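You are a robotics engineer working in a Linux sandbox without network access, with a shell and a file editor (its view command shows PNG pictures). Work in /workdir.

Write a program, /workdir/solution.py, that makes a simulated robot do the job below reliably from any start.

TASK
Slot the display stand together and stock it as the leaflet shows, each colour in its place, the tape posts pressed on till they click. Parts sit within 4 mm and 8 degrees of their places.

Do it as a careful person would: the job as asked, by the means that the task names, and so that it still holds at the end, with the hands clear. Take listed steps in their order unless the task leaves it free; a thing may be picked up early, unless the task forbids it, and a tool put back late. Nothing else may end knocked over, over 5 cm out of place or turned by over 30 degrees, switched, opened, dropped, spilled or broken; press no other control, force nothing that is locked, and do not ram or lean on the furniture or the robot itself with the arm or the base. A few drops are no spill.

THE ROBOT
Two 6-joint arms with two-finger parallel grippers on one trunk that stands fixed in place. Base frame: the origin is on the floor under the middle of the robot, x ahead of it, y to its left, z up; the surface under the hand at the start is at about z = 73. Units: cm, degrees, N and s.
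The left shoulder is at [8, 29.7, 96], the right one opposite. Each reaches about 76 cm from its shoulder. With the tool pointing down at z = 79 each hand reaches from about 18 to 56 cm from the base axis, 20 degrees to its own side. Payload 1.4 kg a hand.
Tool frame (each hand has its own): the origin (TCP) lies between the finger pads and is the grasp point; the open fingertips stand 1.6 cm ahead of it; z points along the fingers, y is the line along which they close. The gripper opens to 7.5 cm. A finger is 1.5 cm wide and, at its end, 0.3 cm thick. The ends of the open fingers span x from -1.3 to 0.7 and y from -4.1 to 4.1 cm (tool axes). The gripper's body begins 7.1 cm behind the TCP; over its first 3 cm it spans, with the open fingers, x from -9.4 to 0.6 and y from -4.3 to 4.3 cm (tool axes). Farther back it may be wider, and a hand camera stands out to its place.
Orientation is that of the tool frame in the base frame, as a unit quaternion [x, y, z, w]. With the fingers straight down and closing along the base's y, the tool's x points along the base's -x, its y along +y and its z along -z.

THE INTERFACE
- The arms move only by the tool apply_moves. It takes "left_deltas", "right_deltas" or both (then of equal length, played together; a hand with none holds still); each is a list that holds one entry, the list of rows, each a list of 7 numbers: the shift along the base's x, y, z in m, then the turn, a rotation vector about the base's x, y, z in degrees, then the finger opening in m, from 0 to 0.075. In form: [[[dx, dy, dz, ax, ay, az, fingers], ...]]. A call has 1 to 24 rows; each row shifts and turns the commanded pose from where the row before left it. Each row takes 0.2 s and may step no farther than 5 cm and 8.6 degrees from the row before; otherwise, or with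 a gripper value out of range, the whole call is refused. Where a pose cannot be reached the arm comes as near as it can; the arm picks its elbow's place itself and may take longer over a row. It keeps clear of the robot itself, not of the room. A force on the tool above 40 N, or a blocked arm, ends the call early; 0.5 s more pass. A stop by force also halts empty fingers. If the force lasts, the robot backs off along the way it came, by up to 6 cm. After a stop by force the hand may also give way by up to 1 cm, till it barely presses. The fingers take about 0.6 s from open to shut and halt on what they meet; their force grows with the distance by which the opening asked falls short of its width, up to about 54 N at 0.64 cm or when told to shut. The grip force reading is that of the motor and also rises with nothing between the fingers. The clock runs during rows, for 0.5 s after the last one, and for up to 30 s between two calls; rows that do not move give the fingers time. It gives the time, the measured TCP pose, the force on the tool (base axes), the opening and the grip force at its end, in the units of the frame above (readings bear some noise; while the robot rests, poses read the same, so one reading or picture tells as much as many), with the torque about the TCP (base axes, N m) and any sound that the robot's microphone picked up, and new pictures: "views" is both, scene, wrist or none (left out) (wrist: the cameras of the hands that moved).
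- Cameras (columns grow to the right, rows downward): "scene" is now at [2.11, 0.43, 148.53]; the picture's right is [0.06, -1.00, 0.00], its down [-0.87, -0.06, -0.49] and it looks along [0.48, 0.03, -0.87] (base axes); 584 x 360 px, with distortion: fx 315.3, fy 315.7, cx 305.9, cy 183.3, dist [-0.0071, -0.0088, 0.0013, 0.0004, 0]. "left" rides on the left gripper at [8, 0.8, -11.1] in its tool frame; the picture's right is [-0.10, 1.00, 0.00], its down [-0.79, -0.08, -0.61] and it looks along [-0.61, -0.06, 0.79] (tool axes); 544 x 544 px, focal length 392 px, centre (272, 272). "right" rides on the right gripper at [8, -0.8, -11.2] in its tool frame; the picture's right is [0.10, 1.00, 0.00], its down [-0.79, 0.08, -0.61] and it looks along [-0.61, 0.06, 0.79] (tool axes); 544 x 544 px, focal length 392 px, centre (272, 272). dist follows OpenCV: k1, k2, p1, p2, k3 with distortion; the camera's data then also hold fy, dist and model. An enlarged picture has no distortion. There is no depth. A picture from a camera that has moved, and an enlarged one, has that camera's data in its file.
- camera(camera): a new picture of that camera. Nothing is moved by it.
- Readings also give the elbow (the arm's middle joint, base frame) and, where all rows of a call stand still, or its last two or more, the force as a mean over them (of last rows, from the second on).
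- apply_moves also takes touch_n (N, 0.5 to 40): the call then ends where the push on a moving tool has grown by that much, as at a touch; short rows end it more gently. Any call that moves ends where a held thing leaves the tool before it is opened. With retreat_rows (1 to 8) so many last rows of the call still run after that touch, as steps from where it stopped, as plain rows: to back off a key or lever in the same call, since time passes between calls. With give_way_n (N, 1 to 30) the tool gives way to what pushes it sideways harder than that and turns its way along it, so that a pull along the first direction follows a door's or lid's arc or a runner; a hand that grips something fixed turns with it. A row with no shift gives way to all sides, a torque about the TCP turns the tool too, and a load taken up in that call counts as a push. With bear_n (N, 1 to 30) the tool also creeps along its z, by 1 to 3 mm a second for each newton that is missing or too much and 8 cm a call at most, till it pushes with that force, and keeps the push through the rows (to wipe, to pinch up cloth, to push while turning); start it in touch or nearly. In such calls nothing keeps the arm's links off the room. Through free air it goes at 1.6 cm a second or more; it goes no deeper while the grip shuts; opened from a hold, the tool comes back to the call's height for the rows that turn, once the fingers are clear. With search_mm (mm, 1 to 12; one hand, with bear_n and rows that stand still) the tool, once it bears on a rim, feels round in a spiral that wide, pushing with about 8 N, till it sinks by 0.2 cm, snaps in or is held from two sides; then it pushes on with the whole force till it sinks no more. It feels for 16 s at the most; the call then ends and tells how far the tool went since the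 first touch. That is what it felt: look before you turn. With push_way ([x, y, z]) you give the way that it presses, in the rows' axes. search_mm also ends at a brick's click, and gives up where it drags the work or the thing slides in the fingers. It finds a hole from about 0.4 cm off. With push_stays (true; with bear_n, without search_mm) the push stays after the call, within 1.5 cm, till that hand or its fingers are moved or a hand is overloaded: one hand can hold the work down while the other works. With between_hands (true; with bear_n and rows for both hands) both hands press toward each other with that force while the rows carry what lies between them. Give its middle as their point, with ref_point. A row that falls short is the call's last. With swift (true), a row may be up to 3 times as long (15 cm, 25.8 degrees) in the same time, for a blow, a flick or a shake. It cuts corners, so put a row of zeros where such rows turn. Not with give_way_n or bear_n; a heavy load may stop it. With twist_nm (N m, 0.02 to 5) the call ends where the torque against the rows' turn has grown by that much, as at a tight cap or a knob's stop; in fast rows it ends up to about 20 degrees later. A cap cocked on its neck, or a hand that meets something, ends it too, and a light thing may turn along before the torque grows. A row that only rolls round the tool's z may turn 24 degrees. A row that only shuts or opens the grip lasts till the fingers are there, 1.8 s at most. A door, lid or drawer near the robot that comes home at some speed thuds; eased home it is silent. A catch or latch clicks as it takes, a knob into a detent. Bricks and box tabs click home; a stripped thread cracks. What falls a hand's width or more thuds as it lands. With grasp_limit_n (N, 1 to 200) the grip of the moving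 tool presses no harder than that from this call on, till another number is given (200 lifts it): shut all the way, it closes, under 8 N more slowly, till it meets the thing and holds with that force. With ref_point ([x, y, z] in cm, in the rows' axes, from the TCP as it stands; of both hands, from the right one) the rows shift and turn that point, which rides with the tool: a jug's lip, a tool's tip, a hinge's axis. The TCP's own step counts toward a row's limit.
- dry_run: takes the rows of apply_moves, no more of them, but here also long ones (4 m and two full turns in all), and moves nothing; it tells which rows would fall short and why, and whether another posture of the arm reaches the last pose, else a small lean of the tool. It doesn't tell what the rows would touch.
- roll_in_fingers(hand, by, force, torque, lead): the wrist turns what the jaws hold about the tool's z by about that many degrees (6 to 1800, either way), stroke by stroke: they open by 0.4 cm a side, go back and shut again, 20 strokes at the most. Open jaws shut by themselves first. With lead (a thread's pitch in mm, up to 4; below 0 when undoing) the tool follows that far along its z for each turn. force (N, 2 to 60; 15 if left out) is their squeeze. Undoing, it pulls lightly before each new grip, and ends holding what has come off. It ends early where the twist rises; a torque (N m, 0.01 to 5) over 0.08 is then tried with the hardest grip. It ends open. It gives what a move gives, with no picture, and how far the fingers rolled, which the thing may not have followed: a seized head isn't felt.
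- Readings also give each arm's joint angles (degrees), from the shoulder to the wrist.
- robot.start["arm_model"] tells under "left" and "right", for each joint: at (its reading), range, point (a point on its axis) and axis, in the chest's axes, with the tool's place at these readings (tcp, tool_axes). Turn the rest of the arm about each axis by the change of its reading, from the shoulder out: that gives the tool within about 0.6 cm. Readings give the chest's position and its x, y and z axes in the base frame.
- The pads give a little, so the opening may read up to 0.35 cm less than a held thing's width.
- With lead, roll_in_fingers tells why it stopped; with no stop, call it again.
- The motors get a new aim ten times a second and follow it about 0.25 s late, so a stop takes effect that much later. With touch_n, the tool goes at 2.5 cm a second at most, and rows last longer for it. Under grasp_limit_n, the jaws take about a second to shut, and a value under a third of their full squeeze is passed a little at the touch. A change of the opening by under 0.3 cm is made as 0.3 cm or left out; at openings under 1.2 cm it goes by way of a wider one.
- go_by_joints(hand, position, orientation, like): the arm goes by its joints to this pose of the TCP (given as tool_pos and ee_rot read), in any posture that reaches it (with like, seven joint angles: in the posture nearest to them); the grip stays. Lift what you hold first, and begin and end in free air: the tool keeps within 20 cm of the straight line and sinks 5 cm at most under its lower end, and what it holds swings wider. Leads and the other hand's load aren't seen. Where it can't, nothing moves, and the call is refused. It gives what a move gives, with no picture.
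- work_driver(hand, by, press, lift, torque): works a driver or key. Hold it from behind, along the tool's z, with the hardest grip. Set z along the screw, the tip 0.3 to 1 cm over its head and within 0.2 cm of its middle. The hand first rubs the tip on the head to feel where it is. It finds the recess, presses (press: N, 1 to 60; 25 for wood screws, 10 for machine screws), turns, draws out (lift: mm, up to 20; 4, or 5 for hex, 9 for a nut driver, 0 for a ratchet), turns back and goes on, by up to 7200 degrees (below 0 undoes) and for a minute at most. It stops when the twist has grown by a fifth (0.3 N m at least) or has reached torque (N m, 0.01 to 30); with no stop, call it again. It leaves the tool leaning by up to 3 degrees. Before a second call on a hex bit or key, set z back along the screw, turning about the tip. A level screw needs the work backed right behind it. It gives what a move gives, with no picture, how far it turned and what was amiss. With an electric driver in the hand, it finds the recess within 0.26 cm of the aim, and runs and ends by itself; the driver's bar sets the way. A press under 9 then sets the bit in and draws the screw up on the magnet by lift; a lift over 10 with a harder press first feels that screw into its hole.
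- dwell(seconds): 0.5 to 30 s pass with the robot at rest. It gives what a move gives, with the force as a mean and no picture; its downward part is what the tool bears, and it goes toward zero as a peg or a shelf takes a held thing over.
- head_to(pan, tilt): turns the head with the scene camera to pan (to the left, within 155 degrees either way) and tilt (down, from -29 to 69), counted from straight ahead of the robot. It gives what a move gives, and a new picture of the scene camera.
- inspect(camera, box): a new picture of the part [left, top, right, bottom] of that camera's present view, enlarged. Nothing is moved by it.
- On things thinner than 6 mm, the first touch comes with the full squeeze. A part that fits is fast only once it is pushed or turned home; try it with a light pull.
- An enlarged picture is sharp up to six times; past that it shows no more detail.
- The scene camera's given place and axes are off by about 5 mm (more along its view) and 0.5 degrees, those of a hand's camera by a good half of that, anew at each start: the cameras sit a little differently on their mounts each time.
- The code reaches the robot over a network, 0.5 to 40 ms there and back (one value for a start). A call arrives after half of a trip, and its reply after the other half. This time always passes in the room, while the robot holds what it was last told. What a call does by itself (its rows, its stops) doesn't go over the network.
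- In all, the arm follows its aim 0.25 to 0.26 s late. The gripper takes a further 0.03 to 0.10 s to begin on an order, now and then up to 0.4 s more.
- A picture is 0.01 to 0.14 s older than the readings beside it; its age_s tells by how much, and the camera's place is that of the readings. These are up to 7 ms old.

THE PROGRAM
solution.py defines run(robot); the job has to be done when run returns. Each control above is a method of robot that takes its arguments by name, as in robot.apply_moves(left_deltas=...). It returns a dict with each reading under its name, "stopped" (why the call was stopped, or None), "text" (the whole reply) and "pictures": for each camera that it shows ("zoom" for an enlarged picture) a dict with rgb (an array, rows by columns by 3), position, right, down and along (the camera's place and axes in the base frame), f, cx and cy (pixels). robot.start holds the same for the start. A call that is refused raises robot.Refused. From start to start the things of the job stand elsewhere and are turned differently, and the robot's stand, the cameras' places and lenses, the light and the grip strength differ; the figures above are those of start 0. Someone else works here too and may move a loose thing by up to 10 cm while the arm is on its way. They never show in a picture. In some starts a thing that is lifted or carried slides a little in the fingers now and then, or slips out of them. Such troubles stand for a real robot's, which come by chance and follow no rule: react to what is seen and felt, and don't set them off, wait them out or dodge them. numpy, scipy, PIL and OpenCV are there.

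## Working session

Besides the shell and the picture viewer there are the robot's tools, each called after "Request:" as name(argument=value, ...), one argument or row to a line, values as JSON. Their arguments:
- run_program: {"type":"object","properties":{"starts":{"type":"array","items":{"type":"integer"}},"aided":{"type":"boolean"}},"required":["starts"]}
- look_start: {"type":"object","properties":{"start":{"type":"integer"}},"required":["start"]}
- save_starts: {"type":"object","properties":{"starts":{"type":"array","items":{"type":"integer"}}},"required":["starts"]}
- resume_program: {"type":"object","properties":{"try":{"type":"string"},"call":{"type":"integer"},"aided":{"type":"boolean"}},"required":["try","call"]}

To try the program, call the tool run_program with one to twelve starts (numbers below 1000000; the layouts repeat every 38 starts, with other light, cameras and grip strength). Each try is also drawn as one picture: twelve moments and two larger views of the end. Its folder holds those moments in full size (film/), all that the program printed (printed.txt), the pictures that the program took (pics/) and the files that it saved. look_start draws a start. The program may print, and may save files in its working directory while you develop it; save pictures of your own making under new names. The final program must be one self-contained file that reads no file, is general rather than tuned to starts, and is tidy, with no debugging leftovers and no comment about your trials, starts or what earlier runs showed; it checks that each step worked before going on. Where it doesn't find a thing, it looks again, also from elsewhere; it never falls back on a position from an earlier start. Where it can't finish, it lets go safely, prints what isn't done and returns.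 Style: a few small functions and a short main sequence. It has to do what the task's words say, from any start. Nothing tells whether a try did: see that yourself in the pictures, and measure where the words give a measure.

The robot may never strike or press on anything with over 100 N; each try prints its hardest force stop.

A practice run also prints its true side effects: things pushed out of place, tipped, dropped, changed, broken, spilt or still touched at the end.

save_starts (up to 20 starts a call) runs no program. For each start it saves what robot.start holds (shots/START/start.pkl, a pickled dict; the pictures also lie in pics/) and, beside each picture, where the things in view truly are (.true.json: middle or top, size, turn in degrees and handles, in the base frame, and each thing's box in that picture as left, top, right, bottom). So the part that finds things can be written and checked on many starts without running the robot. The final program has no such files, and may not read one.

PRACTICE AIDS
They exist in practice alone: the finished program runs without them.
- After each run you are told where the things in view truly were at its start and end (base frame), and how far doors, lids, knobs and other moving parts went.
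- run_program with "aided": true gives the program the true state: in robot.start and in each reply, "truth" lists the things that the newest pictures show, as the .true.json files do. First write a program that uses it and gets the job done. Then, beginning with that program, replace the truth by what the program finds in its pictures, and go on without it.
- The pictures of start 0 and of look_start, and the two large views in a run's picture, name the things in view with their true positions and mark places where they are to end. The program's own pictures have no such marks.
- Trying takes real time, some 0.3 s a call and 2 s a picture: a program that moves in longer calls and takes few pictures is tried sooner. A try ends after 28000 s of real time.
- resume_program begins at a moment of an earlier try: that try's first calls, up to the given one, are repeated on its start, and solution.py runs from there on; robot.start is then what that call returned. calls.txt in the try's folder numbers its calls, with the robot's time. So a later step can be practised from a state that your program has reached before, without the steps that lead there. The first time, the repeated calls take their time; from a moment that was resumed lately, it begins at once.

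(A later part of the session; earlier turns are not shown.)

```bash
cd /workdir; cat src/g_room.py src/h_bench.py src/m_main.py
```

```text
# ---------------------------------------------------------------- keeping clear

FINGER_BALLS = np.array([(0.4, 1.45, 0.15), (-0.8, 1.45, 0.15), (0.3, 0.1, 0.26), (-0.8, 0.1, 0.26), (-1.9, 0.1, 0.26),
                         (0.15, -1.3, 0.4), (-1.4, -1.3, 0.4), (-2.9, -1.3, 0.4), (-0.3, -2.8, 0.8), (-2, -2.8, 0.8),
                         (-3.8, -2.8, 0.8), (-0.8, -4.8, 1.3), (-3, -4.8, 1.3), (-5.4, -5, 1.3), (-8, -6.2, 1.3)])
BODY_BALLS = np.array([(x, y, -8.3, 2.0) for x in (-1.4, -4.4, -7.4) for y in (-2.6, 0, 2.6)]
                      + [(-4.4, 0, -12, 3.5), (-4.4, 0, -16.6, 3.8), (1.5, 0, -12.3, 1.5), (4.5, 0, -12.3, 1.3),
                         (8.3, 0, -12.2, 2.6)])


def arm_balls(side, q, width):
    """Balls (x, y, z, radius) that fill the forearm and the hand."""
    T, joints, _ = chain(side, q)
    x, z, radius = FINGER_BALLS.T
    hand = np.concatenate([np.c_[x, s * (width / 2 + radius), z, radius] for s in (-1, 1)] + [BODY_BALLS])
    links = np.r_[np.linspace(joints[2], joints[3], 5), joints[4:5]]
    return np.r_[np.c_[apply(T, hand[:, :3]), hand[:, 3]], np.c_[links, np.full(len(links), 4.5)]]


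def off_robot(balls):
    """The least gap between these balls and the robot's deck and shoulder columns."""
    x, y, z = balls[:, 0], abs(balls[:, 1]), balls[:, 2]
    gaps = [np.linalg.norm(out.clip(0), axis=1) + out.max(1).clip(max=0) - balls[:, 3]
            for out in (np.c_[x - 17, y - 44, z - 85.7], np.c_[np.hypot(x - 6, y - 30) - 6.5, z - 112])]
    return np.min(gaps)


class Room:
    """Distances to bodies, to balls and to the clutter, a list of (map of distances over GRID, height)."""

    def __init__(self, bodies, clutter, balls=()):
        solids = [(inv(T), np.array(box[0]), np.array(box[1]), False) for shape, T in bodies for box in shape.boxes]
        solids += [(inv(T), np.array([x - r, y - r, low]), np.array([x + r, y + r, high]), True)
                   for shape, T in bodies for x, y, r, low, high in shape.rounds]
        into, low, high, self.round = map(np.array, zip(*solids))
        self.turn, self.shift, self.half = into[:, :3, :3], into[:, :3, 3] - (low + high) / 2, (high - low) / 2
        self.clutter, self.balls = clutter, balls

    def distances(self, points):
        if len(points) > 1000:
            return np.concatenate([self.distances(some) for some in np.array_split(points, len(points) // 500)])
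        local = points @ self.turn.transpose(0, 2, 1) + self.shift[:, None]
        out = abs(local) - self.half[:, None]
        out[self.round, :, :2] = 0.707 * (np.linalg.norm(local[self.round, :, :2], axis=2) - self.half[self.round, :1])[..., None]
        nearest = (np.linalg.norm(out.clip(0), axis=2) + out.max(2).clip(max=0)).min(0)
        for distance, top in self.clutter:
            nearest = np.minimum(nearest, np.hypot(distance[cells(points)], (points[:, 2] - top).clip(0)))
        if len(self.balls):
            nearest = np.minimum(nearest, (cdist(points, self.balls[:, :3]) - self.balls[:, 3]).min(1))
        return nearest

    def clearance(self, side, q, width, carried=None):
        """The least gap between the room and the arm with the points (tool axes) that it carries."""
        balls = arm_balls(side, q, width)
        free = min((balls[:, 2] - balls[:, 3])[balls[:, 3] > 0.5].min() - TABLE, off_robot(balls[:-6]))
        if carried is not None:
            balls = np.r_[balls, np.c_[apply(chain(side, q)[0], carried), np.zeros(len(carried))]]
        return min(free, (self.distances(balls[:, :3]) - balls[:, 3]).min())


def leg(side, a, b, step):
    """Joint angles on the way from a to b, about step (cm) apart."""
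    count = int(max(np.linalg.norm(jacobian(side, (a + b) / 2)[:3] @ (b - a)), 0.4 * abs(b - a).max()) / step) + 1
    return np.linspace(a, b, count + 1)[1:]


def waypoints(side, start, goal):
    """Postures that a way may lead through: above both ends, drawn back from them, and scattered between them."""
    poses = []
    for T in (chain(side, start)[0], chain(side, goal)[0]):
        back = unit(np.r_[[6, 30 * side] - T[:2, 3], 0])
        poses += [shifted(T, up * Z + pull * back) for up, pull in itertools.product((1.5, 4, 8, 13), (0, 3, 7, 15))]
    for share in RNG.uniform(-0.2, 1.2, 120).clip(0, 1):
        poses.append(shifted(chain(side, start + share * (goal - start))[0], RNG.uniform([-16, -14, 0], [6, 14, 20])))
    return [q for q, spare in (joints_for(side, T) for T in poses) if spare > 3]


def route(arm, start, goal, room):
    """The corners of a short way, in joint angles, that keeps clear of the room; None if none was found."""
    carried = apply(arm.hold, arm.held.shape.rows[::3, 0]) if arm.held else None
    ends = [(chain(arm.side, q)[0][:3, 3], room.clearance(arm.side, q, arm.width, carried)) for q in (start, goal)]

    def shortfall(postures):
        worst = 0.0
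        for q in postures:
            T = chain(arm.side, q)[0]
            wanted = min(3.0, *(free + 0.25 * np.linalg.norm(T[:3, 3] - p) for p, free in ends))
            low = 0 if carried is None else TABLE + 1 - apply(T, carried)[:, 2].min()
            if (worst := max(worst, low, wanted - room.clearance(arm.side, q, arm.width, carried))) > 2:
                return np.inf
        return worst

    nodes = np.array([start, goal] + [q for q in waypoints(arm.side, start, goal) if shortfall([q]) < 0.5])
    places = np.array([chain(arm.side, q)[0][:3, 3] for q in nodes])
    cost = 5 + np.maximum(np.linalg.norm(places[:, None] - places, axis=2), 0.4 * abs(nodes[:, None] - nodes).max(2))
    known = np.full(cost.shape, -1.0)
    for count in itertools.count():
        costs, before = dijkstra(np.where((known < 0) & (count > 1500), np.inf, cost + 60 * known.clip(0)), False, 1, True)
        if costs[0] == np.inf:
            return None
        way = [0]
        while way[-1] != 1:
            way.append(before[way[-1]])
        if (known[way[:-1], way[1:]] >= 0).all():
            return list(nodes[way[1:]])
        for a, b in zip(way, way[1:]):
            if known[a, b] < 0:
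                known[a, b] = known[b, a] = shortfall(RNG.permutation(leg(arm.side, nodes[a], nodes[b], 2.0)))
# ---------------------------------------------------------------- the bench: what stands where

class Bench:
    """All places are kept in the frame of the scene camera, which is levelled on the base and then stays still."""

    def __init__(self, robot):
        self.robot, self.kit = robot, make_kit()
        self.base, self.header = self.kit[0], self.kit[-1]
        self.rack = Part("rack", block_shape((105, 120, 112), 9, 7.5, 0, 3), 180)
        self.left, self.right = self.arms = Arm(robot, 1), Arm(robot, -1)
        for arm in self.arms:
            arm.jump(arm.home())
        self.eye = self.gain = self.size = self.mat = self.back = None
        self.clutter = []

    def parts(self, *kinds):
        return [part for part in self.kit if part.kind in kinds]

    def placed(self):
        """All that stands somewhere."""
        return [part for part in self.kit + [self.rack] if part.T is not None and not self.holder(part)]

    def bodies(self, without=()):
        return [part.body() for part in self.placed() if part not in without]

    def room(self, without=()):
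        return Room(self.bodies(without), self.clutter)

    def other(self, arm):
        return self.right if arm is self.left else self.left

    def holder(self, part):
        return next((arm for arm in self.arms if arm.held is part), None)

    def room_for(self, arm):
        """The room with the other arm in it."""
        other = self.other(arm)
        return Room(self.bodies() + other.load(), self.clutter, arm_balls(other.side, other.q, other.width) + [0, 0, 0, 2.5])

    def photograph(self, points, zoom):
        """Enlarged pictures of the scene camera that show all these points."""
        pixels, size, views = self.eye.pixels(np.array(points, float)).clip(0, self.size), self.size // zoom, []
        low = np.minimum(pixels.min(0), pixels.mean(0) - size / 2).clip(0, self.size - size)
        high = np.maximum(pixels.max(0), low + size)
        count = np.ceil((high - low - 8) / (size - 8) - 1e-6).astype(int)
        for left in np.linspace(low[0], high[0] - size[0], count[0]):
            for top in np.linspace(low[1], high[1] - size[1], count[1]):
                box = [int(left), int(top), int(left + size[0]), int(top + size[1])]
                views.append(View(self.robot.inspect(camera="scene", box=box)["pictures"]["zoom"], self.gain))
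                views[-1].T = self.eye.T
        return views

    def glance(self, point):
        """One enlarged picture round a point, with the arms masked."""
        view = self.photograph([point], 4)[0]
        for ball in np.concatenate([arm_balls(arm.side, arm.q, arm.width) for arm in self.arms]):
            view.cover(ball[:3] + corners(-np.ones(3), np.ones(3)) * 0.8 * ball[3], 4)
        return view

    def whole_table(self):
        return self.photograph([(x, y, z) for x, z in ((18, 73), (84, 73), (84, 94)) for y in (-58, 48)], 3)

    def level(self, views):
        seen = locate(views, [self.base.body()], self.base.T[:3, 3], doubt(0.7, 0.7))[0].motion() @ self.base.T
        self.base.T = level_pose(seen, TABLE)
        self.eye.T = self.base.T @ inv(seen) @ self.eye.T
        for view in views:
            view.T = self.eye.T

    def survey(self, tilt):
        """Turns the head to the table and finds the base, on which the camera is levelled."""
        picture = self.robot.head_to(pan=0, tilt=tilt)["pictures"]["scene"]
        self.gain = mat_gain(from_above([View(picture)], TABLE))
        self.eye, self.size = View(picture, self.gain), np.array(picture["rgb"].shape[1::-1])
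        views = self.whole_table()
        self.base.T = find(views, self.base, [], bare_mat(views)[1])
        if self.base.T is not None:
            self.level(views)
            self.base.seated, self.mat, self.back = True, bare_mat(views)[1], self.base.T[0, 3] + 10
            self.find_lost(views)
            posts = [post for post in self.parts("post") if post.T is not None]
            for post, T in zip(posts, sorted((post.T for post in posts), key=lambda T: -T[1, 3])):
                post.T = T
            self.map_clutter(views)
        return self.base.seated

    def lost(self):
        return [part for part in self.kit if part.T is None]

    def find_lost(self, views):
        for part in self.parts("shelf", "header") + self.parts("side") + self.parts(*SMALL)[::-1]:
            if part.T is None:
                part.T, part.cleared = self.find_in_rack(views, part), False
            if part.T is None and part.kind != "side":
                part.T = find(views, part, self.placed(), self.mat)
            if part is self.header and part.T is not None and self.rack.T is None:
                self.rack.T = part.T @ pose((0.4, 5, -0.6))

    def find_in_rack(self, views, part):
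        for y in (-5, 0, 5) if part.kind in UPRIGHT and self.rack.T is not None else ():
            T = self.rack.T @ pose((-0.4, y, 0.6))
            if all(np.linalg.norm(other.T[:3, 3] - T[:3, 3]) > 4 for other in self.placed() if other.kind in UPRIGHT):
                for along in (0.5, 2):
                    sigma = np.kron(np.eye(2), T[:3, :3]) @ doubt([along, 0.3, 0], [1, 0, 0.5])
                    play, match = locate(views, [(part.shape, T)], T[:3, 3], sigma, self.bodies())
                    if match > 0.45:
                        return play.motion() @ T
        return None

    def map_clutter(self, views):
        """Maps what covers the mat without belonging to the kit: low things, and the leaflet at the back."""
        strange = cv2.erode(self.mat, np.ones((5, 5))) * (1 - bare_mat(views)[0])
        for part in self.placed():
            shade = [self.eye.on_level(pixel, TABLE)[:2] for pixel in
                     self.eye.pixels(apply(part.T, corners(part.low - 0.4, part.high + 0.4)))]
            cv2.fillConvexPoly(strange, cv2.convexHull(((shade - GRID[0, 0]) / CELL)[:, ::-1].astype(np.int32)), 0)
        strange = cv2.morphologyEx(strange, cv2.MORPH_OPEN, np.ones((5, 5)))
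        self.clutter = [(CELL * cv2.distanceTransform(1 - covered, cv2.DIST_L2, 5), top)
                        for covered, top in ((strange, TABLE + 10.5), (strange * (GRID[..., 0] > self.back), TABLE + 32))]

    def travel(self, arm, T):
        """Takes the hand through free air to T."""
        if not arm.synced:
            arm.jump(chain(arm.side, arm.q)[0])
        arm.local = np.eye(4)
        goal, ends = arm.joints(T), [joints_for(arm.side, end)[0] for end in (arm.hand(), T)]
        if not (way := route(arm, *ends, self.room_for(arm)) or route(arm, *ends, self.room_for(arm))):
            raise Trouble("no free way")
        for corner in way[:-1]:
            arm.follow(leg(arm.side, arm.q, arm.joints(chain(arm.side, corner)[0]), 2.5), learn=False)
        arm.follow(leg(arm.side, arm.q, goal, 2.5))

    def park(self, arm):
        if np.linalg.norm(arm.hand()[:3, 3] - arm.home()[:3, 3]) > 6:
            self.travel(arm, arm.home())
            arm.synced = False

    def calibrate(self, arm):
        """Lets the hand camera see its fingertips, and then the table from several places."""
        for azimuth, lean in ((20, 62), (0, 70), (-20, 66), (40, 50)):
            self.travel(arm, pose([36, (30 + azimuth / 4) * arm.side, 103], pointing(azimuth * arm.side, lean)))
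            if arm.find_fingertips():
                break
        seen, middle = 0, self.base.T[:3, 3]
        for azimuth, back, lean in ((20, 20, 12), (45, 24, 20), (-5, 22, 18), (30, 28, 25), (10, 14, 10)):
            spot = middle * [1, 1, 0] + [0, 6 * arm.side, 94] - rot(Z, -azimuth * arm.side) @ X * back
            T = pose(spot, pointing(-azimuth * arm.side, lean))
            if seen < 3 and joints_for(arm.side, T)[1] > 5 and self.room().clearance(arm.side, arm.joints(T), 7.5) > 3:
                self.travel(arm, T)
                if not seen:
                    arm.gain = 1.0
                    arm.gain = mat_gain(arm.view().rgb)
                seen += arm.sight([arm.view()], self.bodies())
        self.park(arm)
        return seen > 0
# ---------------------------------------------------------------- the job

def back_off(bench):
    """After trouble: notes what has slipped out, and lifts the hands clear of the work."""
    for arm in bench.arms:
        if arm.held and (arm.opening > 0 or arm.width < 0.5 * arm.held.width):
            arm.held.T, arm.held = None, None
        with contextlib.suppress(Trouble):
            if not arm.held and arm.opening == 0:
                arm.grip(min(7.5, arm.width + 1))
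            if bench.room().clearance(arm.side, arm.q, arm.width) < 4:
                arm.go(shifted(arm.hand(), 4 * Z), 0.5, learn=False)


def persist(bench, step, *args, tries=5):
    """Does a step and looks round; after trouble it backs off, looks round and begins the step again."""
    for count in range(tries):
        try:
            step(bench, *args)
            break
        except Trouble:
            back_off(bench)
            if count == tries - 1:
                raise
        finally:
            look_round(bench)


def make_room(bench):
    """Draws the base into reach, after clearing its way."""
    for enough in (0.2, 0.05, 0.0, -0.1):
        if bench.lost():
            search(bench)
        if any(part.kind not in SMALL for part in bench.lost()):
            raise Trouble("can't find the whole kit")
        track = [bench.base.T] if site_worth(bench, bench.base.T) > enough else choose_track(bench)
        free = lane(bench, track)
        for _ in range(20):
            if not (part := next_to_clear(bench, track[-1], free)):
                break
            persist(bench, set_aside, part, track[-1], free)
        if len(track) == 1:
            return
        with contextlib.suppress(Trouble):
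            persist(bench, draw_base, track, tries=1)


def mount(bench, part):
    """Takes a part and fits it; a grasp with which that has failed twice is given up for a new one."""
    if part.T is None:
        search(bench)
    part.sought = part.T is None
    if part.seated or part.sought:
        return
    if not all(host.seated for _, host in mates(bench, part)):
        raise Trouble(f"there is nothing to take the {part.name}")
    if bench.holder(part) and part.tries % 2 == 0 and part.kind not in UPRIGHT:
        set_down(bench, bench.holder(part))
    if not bench.holder(part):
        room = bench.room([part])
        pick(bench, part, Plan(bench.arms, part, part.T, bench.base.T @ part.seat, room, room))
    arm = bench.holder(part)
    fit_in(bench, arm)
    part.seated = True
    try:
        bench.park(bench.other(arm))
    finally:
        let_go(bench, arm)


def get_ready(bench):
    if not any(bench.survey(tilt) for tilt in (56, 52, 60)):
        raise Trouble("can't find the base")
    for arm in bench.arms:
        bench.calibrate(arm)
    look_round(bench)


def is_due(bench, part):
    if part.seated:
        return part.presses < 3 and proud(bench, part)[0] > 0.3
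    return part.T is not None or not part.sought


def assemble(bench):
    for _ in range(len(bench.kit) + 12):
        if part := next((part for part in bench.kit if is_due(bench, part)), None):
            persist(bench, press_home if part.seated else mount, part)


def withdraw(bench):
    """Puts back what a hand still holds, and takes both hands out of the way."""
    for arm in bench.arms:
        with contextlib.suppress(Trouble):
            if arm.held:
                set_down(bench, arm)
            bench.park(arm)


def run(robot):
    bench = Bench(robot)
    try:
        get_ready(bench)
        make_room(bench)
        assemble(bench)
    except Trouble as trouble:
        print("Stopped:", trouble)
        withdraw(bench)
    left = [part.name for part in bench.kit if not part.seated]
    print("Not done: " + ", ".join(left) if left else "The stand is assembled and stocked.")
```

```bash
cd /workdir; cat src/j_pick.py src/k_fit_in.py
```

```text
# ---------------------------------------------------------------- taking and letting go

def outline(part, T):
    return apply(T, corners(part.low, part.high))


def drawn_back(part, T):
    """From a grasp at T, the pose in which the fingers are clear of the part."""
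    if part.kind == "side":
        return shifted(T @ pose((0, 0, -8)), 1.5 * Z)
    return shifted(T, (part.high[2] - GRIPS[part.kind][0][2] + 1.6) * Z)


def look_at(bench, arm, part):
    """Makes sure, with the hand camera, that a loose part is where it is thought to be."""
    views = [arm.view()]
    slack = 1 if arm.sight(views, bench.bodies()) else 2.5
    sigma = doubt(np.array([0.3, 0.3, 0.06]) * slack, [0, 0, (3 if part.kind in SMALL else 1) * bool(part.period)])
    play, match = locate(views, [part.body()], part.middle(), sigma, bench.bodies([part]))
    if match < 0.45:
        raise Trouble(f"the {part.name} isn't where it was")
    part.T = play.motion() @ part.T


def pick(bench, part, plan, spot=None):
    """Takes a part up. While it is held, its T is the place where it would be put down: spot, or where it lay."""
    arm, width = plan.arm, part.width
    bench.park(bench.other(arm))
    arm.opening = width + 1.5
    bench.travel(arm, drawn_back(part, part.T @ plan.turn_start @ plan.grasp))
    look_at(bench, arm, part)
    grasp = part.T @ plan.turn_start @ plan.grasp
    arm.reach(drawn_back(part, grasp))
    arm.reach(grasp)
    arm.grip(0)
    if abs(arm.width - width + 0.1) > 0.35:
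        raise Trouble(f"missed the {part.name}")
    arm.held, arm.meant = part, inv(plan.turn_goal @ plan.grasp)
    arm.hold = arm.clamped(inv(arm.hand()) @ grasp @ arm.meant)
    part.T = part.T @ plan.turn_start @ inv(plan.turn_goal) if spot is None else spot
    arm.go(shifted(arm.hand(), 5 * Z), 0.5)


def let_go(bench, arm):
    part = arm.held
    part.T = arm.hand() @ arm.hold
    with contextlib.suppress(Trouble):
        arm.push(arm.hand(), rows=3)
    arm.held = None
    arm.grip(part.width + (0.8 if part.kind in SMALL else 3 if part.kind in UPRIGHT else 1.5))
    arm.go(drawn_back(part, arm.hand()), 0.5, learn=False)


def free_place(bench, arm):
    """The place for the held part, or the nearest free one if that has been taken."""
    part, room = arm.held, bench.room()
    filled = np.stack(np.meshgrid(*np.linspace(0.7 * part.low, 0.7 * part.high, 9).T), -1).reshape(-1, 3)
    if part.kind in UPRIGHT or room.distances(apply(part.T, np.r_[filled, part.shape.rows[:, 0]])).min() > 0.2:
        return part.T
    for shift in sorted(itertools.product(range(-14, 15, 2), range(-14, 15, 2), [0]), key=np.linalg.norm):
        T = shifted(part.T, shift)
        points = apply(T, np.r_[filled, part.shape.rows[:, 0]])
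        if bench.mat[cells(points)].all() and room.distances(points).min() > 1.5:
            if ease(arm, T @ inv(arm.hold), 3.5, part.width + 1.5, room) > 0.1:
                return T
    raise Trouble(f"no free spot for the {part.name}")


def set_down(bench, arm):
    """Puts the held part at its place on the table."""
    part, spot = arm.held, free_place(bench, arm)
    T = spot @ inv(arm.hold)
    bench.travel(arm, shifted(T, 4.5 * Z))
    arm.sight([arm.view()], bench.bodies())
    arm.reach(shifted(T, (3 if part.kind in UPRIGHT else 1) * Z), 0.3)
    arm.push(shifted(T, -0.2 * Z), [(spot[:3, 3], -1.5 * Z)])
    let_go(bench, arm)
    part.T = level_pose(part.T, spot[2, 3])


def set_aside(bench, part, site, lane):
    if not bench.holder(part) and part.T is not None:
        plan, spot = plan_aside(bench, part, site, lane)
        pick(bench, part, plan, spot)
    if bench.holder(part):
        set_down(bench, bench.holder(part))
        part.cleared = True


def pinch_base(bench, plan):
    """Sets one finger into a slot and pinches the strip beside it."""
    arm, base, outward = plan.arm, bench.base, np.sign(plan.grasp[1, 3]) * Y
    for attempt in range(5):
        arm.opening = 3.2
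        bench.travel(arm, shifted(base.T @ plan.grasp, 3.5 * Z))
        look_at(bench, arm, base)
        T = base.T @ shifted(plan.grasp, outward * (arm.width / 2 - 1.22 + 0.04 * attempt * RNG.normal()))
        rim, tip = shifted(T, 1.05 * Z), FINGER_END - outward * arm.width / 2
        arm.poise(rim, tip, base.T[:3, :2] / [0.2, 0.04])
        arm.dip(rim, tip, 0.9)
        arm.push(T, [(apply(T, tip), -1.5 * Z)])
        arm.grip(0)
        if abs(arm.width - base.width + 0.1) < 0.3:
            return
        arm.go(shifted(arm.hand(), 2.5 * Z), 0.5, learn=False)
    raise Trouble("can't get hold of the base")


def draw_base(bench, track):
    base, plan = bench.base, plan_ahead(bench, bench.base, track[0], track[-1])
    arm = plan.arm
    pinch_base(bench, plan)
    hold = inv(arm.hand()) @ base.T
    try:
        for first in range(0, len(track), 6):
            arm.follow(np.array([arm.joints(T @ inv(hold)) for T in track[first:first + 6]]), learn=False)
        goal = track[-1] @ inv(hold)
        for _ in range(3):
            goal = twist(0.9 * gap(arm.hand(), track[-1] @ inv(hold)) * [1, 1, 0, 0, 0, 1], goal[:3, 3]) @ goal
            arm.go(goal, learn=False)
        arm.push(arm.hand())
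    finally:
        base.T = level_pose(arm.hand() @ hold, TABLE)
        arm.grip(base.width + 0.4)
        arm.go(shifted(arm.hand(), 3.5 * Z), 0.5, learn=False)
# ---------------------------------------------------------------- fitting a part in its place

def watching_pose(bench, watcher, target, facing):
    """Where the free hand's camera sees the target well, as nearly as may be along the azimuth facing."""
    room, options = bench.room_for(watcher), []
    for azimuth, slope, distance in itertools.product(range(-90, 91, 10), (42, 52, 62), (23, 27, 31, 36)):
        R = pointing(azimuth, slope - 17)
        eye = target - distance * pointing(azimuth, slope)[:, 2]
        cost = abs(azimuth - facing) / 25 + abs(slope - 52) / 20 + distance / 8
        options.append((cost, pose(eye - R @ watcher.mount[:3, 3], R)))
    for cost, T in sorted(options, key=lambda option: option[0]):
        q, spare = joints_for(watcher.side, T)
        hidden = DECK.hides((T @ watcher.mount)[:3, 3], target[None] - [2, 0, 2])[0]
        if spare > 6 and not hidden and room.clearance(watcher.side, q, 7.5) > 3.5:
            return T
    raise Trouble("no place to watch from")


def mates(bench, part):
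    """The points at which a part joins the stand, each with the part that takes it."""
    right, left, white, pink, yellow = bench.kit[1:6]
    if part.kind == "side":
        return [(-6.8 * X, bench.base), (6.8 * X, bench.base)]
    if part.kind in ("shelf", "header"):
        return [(apply(inv(part.seat), side.seat[:3, 3]) * X, side) for side in (right, left)]
    if part.kind == "roll":
        return [(0 * X, bench.parts("post")[bench.parts("roll").index(part)])]
    return [(0 * X, {"post": yellow, "jar": pink, "stamp": white}[part.kind])]


def stand_in_play(bench, scale=1):
    """The stand's parts as bodies for a fit, each with the plays that its joints leave it."""
    bodies, axes = {}, np.kron(np.eye(2), bench.base.T[:3, :3])
    for part in bench.parts("base", "side", "shelf", "post"):
        if part.seated:
            T, plays = bench.base.T @ part.seat, []
            if part.kind == "side":
                plays = [Play(apply(T, 0.6 * Z), axes @ doubt([0.06, 0.03, 0.07 * scale], [2, 0.5 * scale, 0.15]), part.T @ inv(T))]
            if part.kind == "shelf":
                sigma = doubt([0.05 + 0.008 * scale * part.seat[2, 3], 0.04 * part.seat[2, 3], 0.07 * scale], [0.3, 0.5 * scale, 0.3])
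                plays = [Play(T[:3, 3], axes @ sigma, part.T @ inv(T))]
            if part.kind == "post":
                plays = bodies[bench.kit[5]][2]
            bodies[part] = (part.shape, T, plays)
    return bodies


# for each kind: the heights over its seat at which it meets the stand, the tilt that lets its first point lead, how far
# behind its seat it is best set down, and how closely the first point has to be aimed along and across the base
JOINTS = {"side": ((1.26,), 2.5, 0, (0.1, 0.02)), "shelf": ((1.0,), 1.2, -0.12, (0.07, 0.02)),
          "header": ((3.8, 2.0), 0.8, 0.05, (0.07, 0.03)), "post": ((1.0,), 0, 0, (0.03, 0.03)),
          "roll": ((2.8,), 0, 0, (0.03, 0.03)), "jar": ((0.6,), 0, 0, (0.04, 0.04)), "stamp": ((0.6,), 0, 0, (0.035, 0.035))}


class Joining:
    """Works the held part into its seat, by what the two hand cameras show."""

    def __init__(self, bench, arm):
        self.bench, self.arm, self.part, self.cameras = bench, arm, arm.held, (bench.other(arm), arm)
        self.points, self.hosts = zip(*mates(bench, self.part)[::-arm.side if self.part.kind != "side" else 1])
        self.rims, self.tilt, self.behind, self.within = JOINTS[self.part.kind]
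        self.axes = bench.base.T[:3, :3]

    def targets(self):
        return np.array([apply(host.T @ inv(host.seat) @ self.part.seat, p) for p, host in zip(self.points, self.hosts)])

    def places(self):
        return apply(self.arm.hand() @ self.arm.hold, self.points)

    def hand_for(self, over):
        """The hand's pose with the first point that far over the rim; a shelf keeps off the steps behind it."""
        T, targets = self.bench.base.T @ self.part.seat, self.targets()
        T = shifted(T, targets[0] - apply(T, self.points[0]))
        shift = self.axes @ [self.behind - 0.35 * over * (self.part.kind == "shelf"), 0, self.rims[0] + over]
        return twist(np.r_[shift, self.tilt * unit(np.cross(targets[-1] - targets[0], Z))], targets[0]) @ T @ inv(self.arm.hold)

    def pictures(self):
        """Views of the watching hand, of the holding hand and, for a big part, of the scene camera."""
        small, views = self.part.kind in SMALL, []
        for camera in self.cameras:
            views.append(camera.view(self.targets() + corners([-4] * 3, [4] * 3) if small else None))
            self.arm.mask(views[-1])
        return views if small else views + [self.bench.glance(apply(self.arm.hand() @ self.arm.hold, self.part.high * Z / 2))]

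    def lay_on(self, views, scale, turned):
        """Fits the stand, the hands and the held part to the views. Gives the match and a function that adopts the fit."""
        arm, bench, stand = self.arm, self.bench, stand_in_play(self.bench, scale)
        read = [camera.hand() @ inv(camera.local) for camera in self.cameras]
        hands = [Play(T[:3, 3], camera.doubt(0.2 * scale), camera.hand() @ inv(T)) for camera, T in zip(self.cameras, read)]
        lying = read[1] @ twist(np.r_[0, 0, 0, turned * Y], FINGER_END) @ arm.clamped(arm.hold)
        loose = max(0, arm.opening - self.part.width)
        slide, tip = 0.15 * scale ** 1.5 + 1.5 * loose, 0.8 + 5 * loose
        sigma = doubt([slide, 0.05 + loose / 2, slide], [tip, 1.5 * scale, tip])
        hold = Play(read[1][:3, 3], np.kron(np.eye(2), read[1][:3, :3]) @ sigma)
        slid = Play(bench.base.T[:3, 3], resting_doubt(bench.base, 0.15 * scale, 0.4 * scale))
        joints = [plays[0] for host, (_, _, plays) in stand.items() if host.kind in ("side", "shelf")]
        eyes = [(T @ camera.mount, [hand]) for T, camera, hand in zip(read, self.cameras, hands)] + [(bench.eye.T, [slid])]
        fit = Fit([(view, *eye) for view, eye in zip(views, eyes)], [(self.part.shape, lying, [hold, hands[1]]), *stand.values()],
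                  [hands[0], slid, *joints, hands[1], hold], [other.body() for other in bench.placed() if other not in stand])

        def adopt():
            for camera, T, hand in zip(self.cameras, read, hands):
                camera.local = inv(T) @ hand.motion() @ T
            for host, (_, T, plays) in stand.items():
                host.T = moved(T, plays)
            arm.hold = inv(read[1]) @ hold.motion() @ lying
        return min(fit.match(0) + (0.25 if self.part.kind in SMALL else 0.1), fit.match(*range(1, len(stand) + 1))), adopt

    def gauge(self):
        """Measures how far each point is from its seat; the search widens if the part has slid in the fingers."""
        views, best = self.pictures(), (0.55, None)
        for scale, turned in ((1, 0), (3, 0), (3, 10), (3, -10), (3, 22), (3, -22)):
            match, adopt = self.lay_on(views, scale, turned)
            best = (match + 0.05, adopt) if match > best[0] else best
            if best[0] > 0.75:
                break
        if not best[1]:
            raise Trouble(f"can't see the {self.part.name} over the stand")
        best[1]()
        return self.places() - self.targets()

    def aim(self, offset, tries=16):
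        """Poises the first point just over the rim of its seat, shifted by offset."""
        self.arm.poise(shifted(self.hand_for(0), offset), apply(self.arm.hold, self.points[0]), self.axes[:, :2] / self.within, tries)

    def dip(self):
        """Dips past one rim after the other, as long as nothing holds the part up."""
        for rim in self.rims:
            self.arm.dip(self.hand_for(rim - self.rims[0]), apply(self.arm.hold, self.points[0]), 0.5 + 0.3 * (rim > self.rims[-1]))
            if (self.places() - self.targets())[:, 2].max() > rim - 0.25:
                break

    def bear_down(self, errors, sideways):
        """Presses on the points that are still high, and sways them with that force, more toward their seats than away."""
        places, heights = self.places(), errors[:, 2]
        rims = np.array([max([rim for rim in self.rims if rim < height + 0.15], default=0) for height in heights])
        free = (rims > 0) & (heights > rims + 0.12)
        levels = np.where(rims < rims.max(), rims.max() - 0.5, np.where(free, rims - 0.4, heights))
        levels = levels if rims.any() else heights - (1.3 * heights).clip(0, 1.3)
        goals = self.targets() if rims.any() else apply(self.bench.base.T @ self.part.seat, self.points)
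        goals = goals + np.outer(levels.clip(levels.max() - 0.8), Z) + np.outer(free, self.behind * self.axes[:, 0])
        turn = np.degrees(np.cross(unit(places[-1] - places[0]), unit(goals[-1] - goals[0])))
        led = [rims.argmax()] if rims.any() else slice(None)
        T = twist(np.r_[(goals - places)[led].mean(0), turn], places[led].mean(0)) @ self.arm.hand()
        high = heights > heights.max() - 0.25
        toward = (errors[high].mean(0) * [-5, -5, 0]).clip(-0.5, 0.5)
        ways = [self.axes @ [0.8 * np.sin(a * 2 / 3), np.sin(a), 0] + toward for a in np.radians(np.arange(0, 1080, 45))]
        sway = [[(point, way * sideways / high.sum()) for point in places[high]] for way in ways if sideways]
        press = 1.0 if not sideways and free.all() else 2.5
        press = press if high.all() else min(press, 1.5 if self.part.kind == "side" else 1.0)
        self.arm.push(T, [(point, -press * Z / high.sum()) for point in places[high]], sway=sway)

    def press_till_click(self):
        for _ in range(3):
            with contextlib.suppress(Trouble):
                for force in range(7, 35, 3):
                    if not self.arm.clicked:
                        self.arm.push(self.arm.hand(), [(self.places()[0], -force * Z)])
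        return self.arm.clicked

    def nudge_in(self, errors):
        """Loosens the grip and nudges the header to and fro, till its own weight takes it down the uprights' slots."""
        arm, along, seat, way = self.arm, self.axes[:, 0], self.bench.base.T @ self.part.seat, 1
        middle = shifted(seat, self.targets().mean(0) - apply(seat, self.points).mean(0) + self.rims[-1] * Z) @ inv(arm.hold)
        arm.grip(self.part.width + 0.4)
        for count in range(12):
            high = errors[:, 2].argmax()
            off = (apply(arm.hand() @ arm.hold, self.points[high] + 1.8 * Z) - self.targets()[high]) @ along
            way = -np.sign(off) if abs(off) > 0.12 else -way
            arm.go(shifted(middle, way * min(0.5 + 0.08 * count, 0.95) * along), 0.1, learn=False)
            arm.go(middle, 0.1, learn=False)
            arm.hold = inv(arm.hand()) @ shifted(seat, errors[:, 2].mean() / 2 * Z)
            errors = self.gauge()
            if errors[:, 2].max() < 0.25:
                break
            if count > 4 and errors[:, 2].min() > self.rims[-1] - 0.3:
                arm.grip(0)
                return False
        return True

    def work_in(self):
        """Bears down for as long as the part sinks, and sways it where it sticks."""
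        errors, sideways = self.gauge(), 0.0
        if self.part.kind == "header":
            return errors[:, 2].max() < self.rims[-1] + 0.8 and self.nudge_in(errors)
        while sideways < 2.7 and np.linalg.norm(errors[:, :2], axis=1).min() < 0.45 + 2 * abs(self.behind):
            self.bear_down(errors, sideways)
            before, errors = errors, self.gauge()
            if self.part.kind == "post" and errors[0, 2] < self.rims[0] - 0.2:
                return self.press_till_click()
            if errors[:, 2].max() < (0.3 if sideways else 0.18) and abs(errors[:, :2]).max() < 0.3:
                return True
            sideways = 0.0 if errors[:, 2].max() < before[:, 2].max() - 0.15 else max(1.4, sideways + 0.6)
        return False


def fit_in(bench, arm):
    part, joining, watcher = arm.held, Joining(bench, arm), bench.other(arm)
    bench.travel(arm, joining.hand_for(2))
    facing = -(70 if part.kind == "side" else 60 if part.kind in SMALL else 15) * watcher.side + 20 * part.tries * RNG.normal()
    part.tries += 1
    bench.travel(watcher, watching_pose(bench, watcher, joining.targets().mean(0) + joining.rims[0] * Z, facing))
    joining.gauge()
    arm.clicked = False
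    for attempt in range(8):
        offset = RNG.normal(size=3) * [1, 1, 0] * 0.02 * attempt
        arm.go(joining.hand_for(1), 0.4, learn=False)
        joining.aim(offset, 2)
        joining.gauge()
        joining.aim(offset)
        joining.dip()
        if joining.work_in():
            return
    raise Trouble(f"the {part.name} won't go in")


PRESS_POINTS = {"side": [(TABS[0], 0, STEPS[0] + 1), (TABS[2], 0, STEPS[2] + 1)], "shelf": [(-9.5, 1.8, 1), (9.5, 1.8, 1)],
                "header": [(-8, 0, 5.6), (8, 0, 5.6)]}


def proud(bench, part):
    """How far a fitted part stands over its seat at its higher end, and the place to press there."""
    points = PRESS_POINTS.get(part.kind, [0 * Z])
    places = apply(part.T, points)
    over = (places - apply(bench.base.T @ part.seat, points))[:, 2] * (part.kind in PRESS_POINTS)
    return over.max(), places[over.argmax()]


def press_home(bench, part):
    """Presses with the closed fingers on the end of a part that stands proud."""
    (over, place), room = proud(bench, part), bench.room()
    part.presses += 1
    options = [(ease(arm, T, 2, 0, room) - lean / 250, arm, T)
               for arm, azimuth, lean in itertools.product(bench.arms, range(-90, 91, 15), (10, 25, 40, 55))
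               for T in [pose(place, rot(Z, azimuth)) @ grasp_at(1.5 * Z, lean)]]
    _, arm, T = max(options, key=lambda option: option[0])
    arm.grip(0)
    bench.travel(arm, T)
    arm.sight([arm.view()], bench.bodies())
    arm.reach(shifted(T, -Z))
    arm.push(shifted(T, -(1.5 + over) * Z), [(place, -4 * Z)], rows=8)
    arm.go(shifted(T, Z), 0.5, learn=False)
    arm.grip(3)
```

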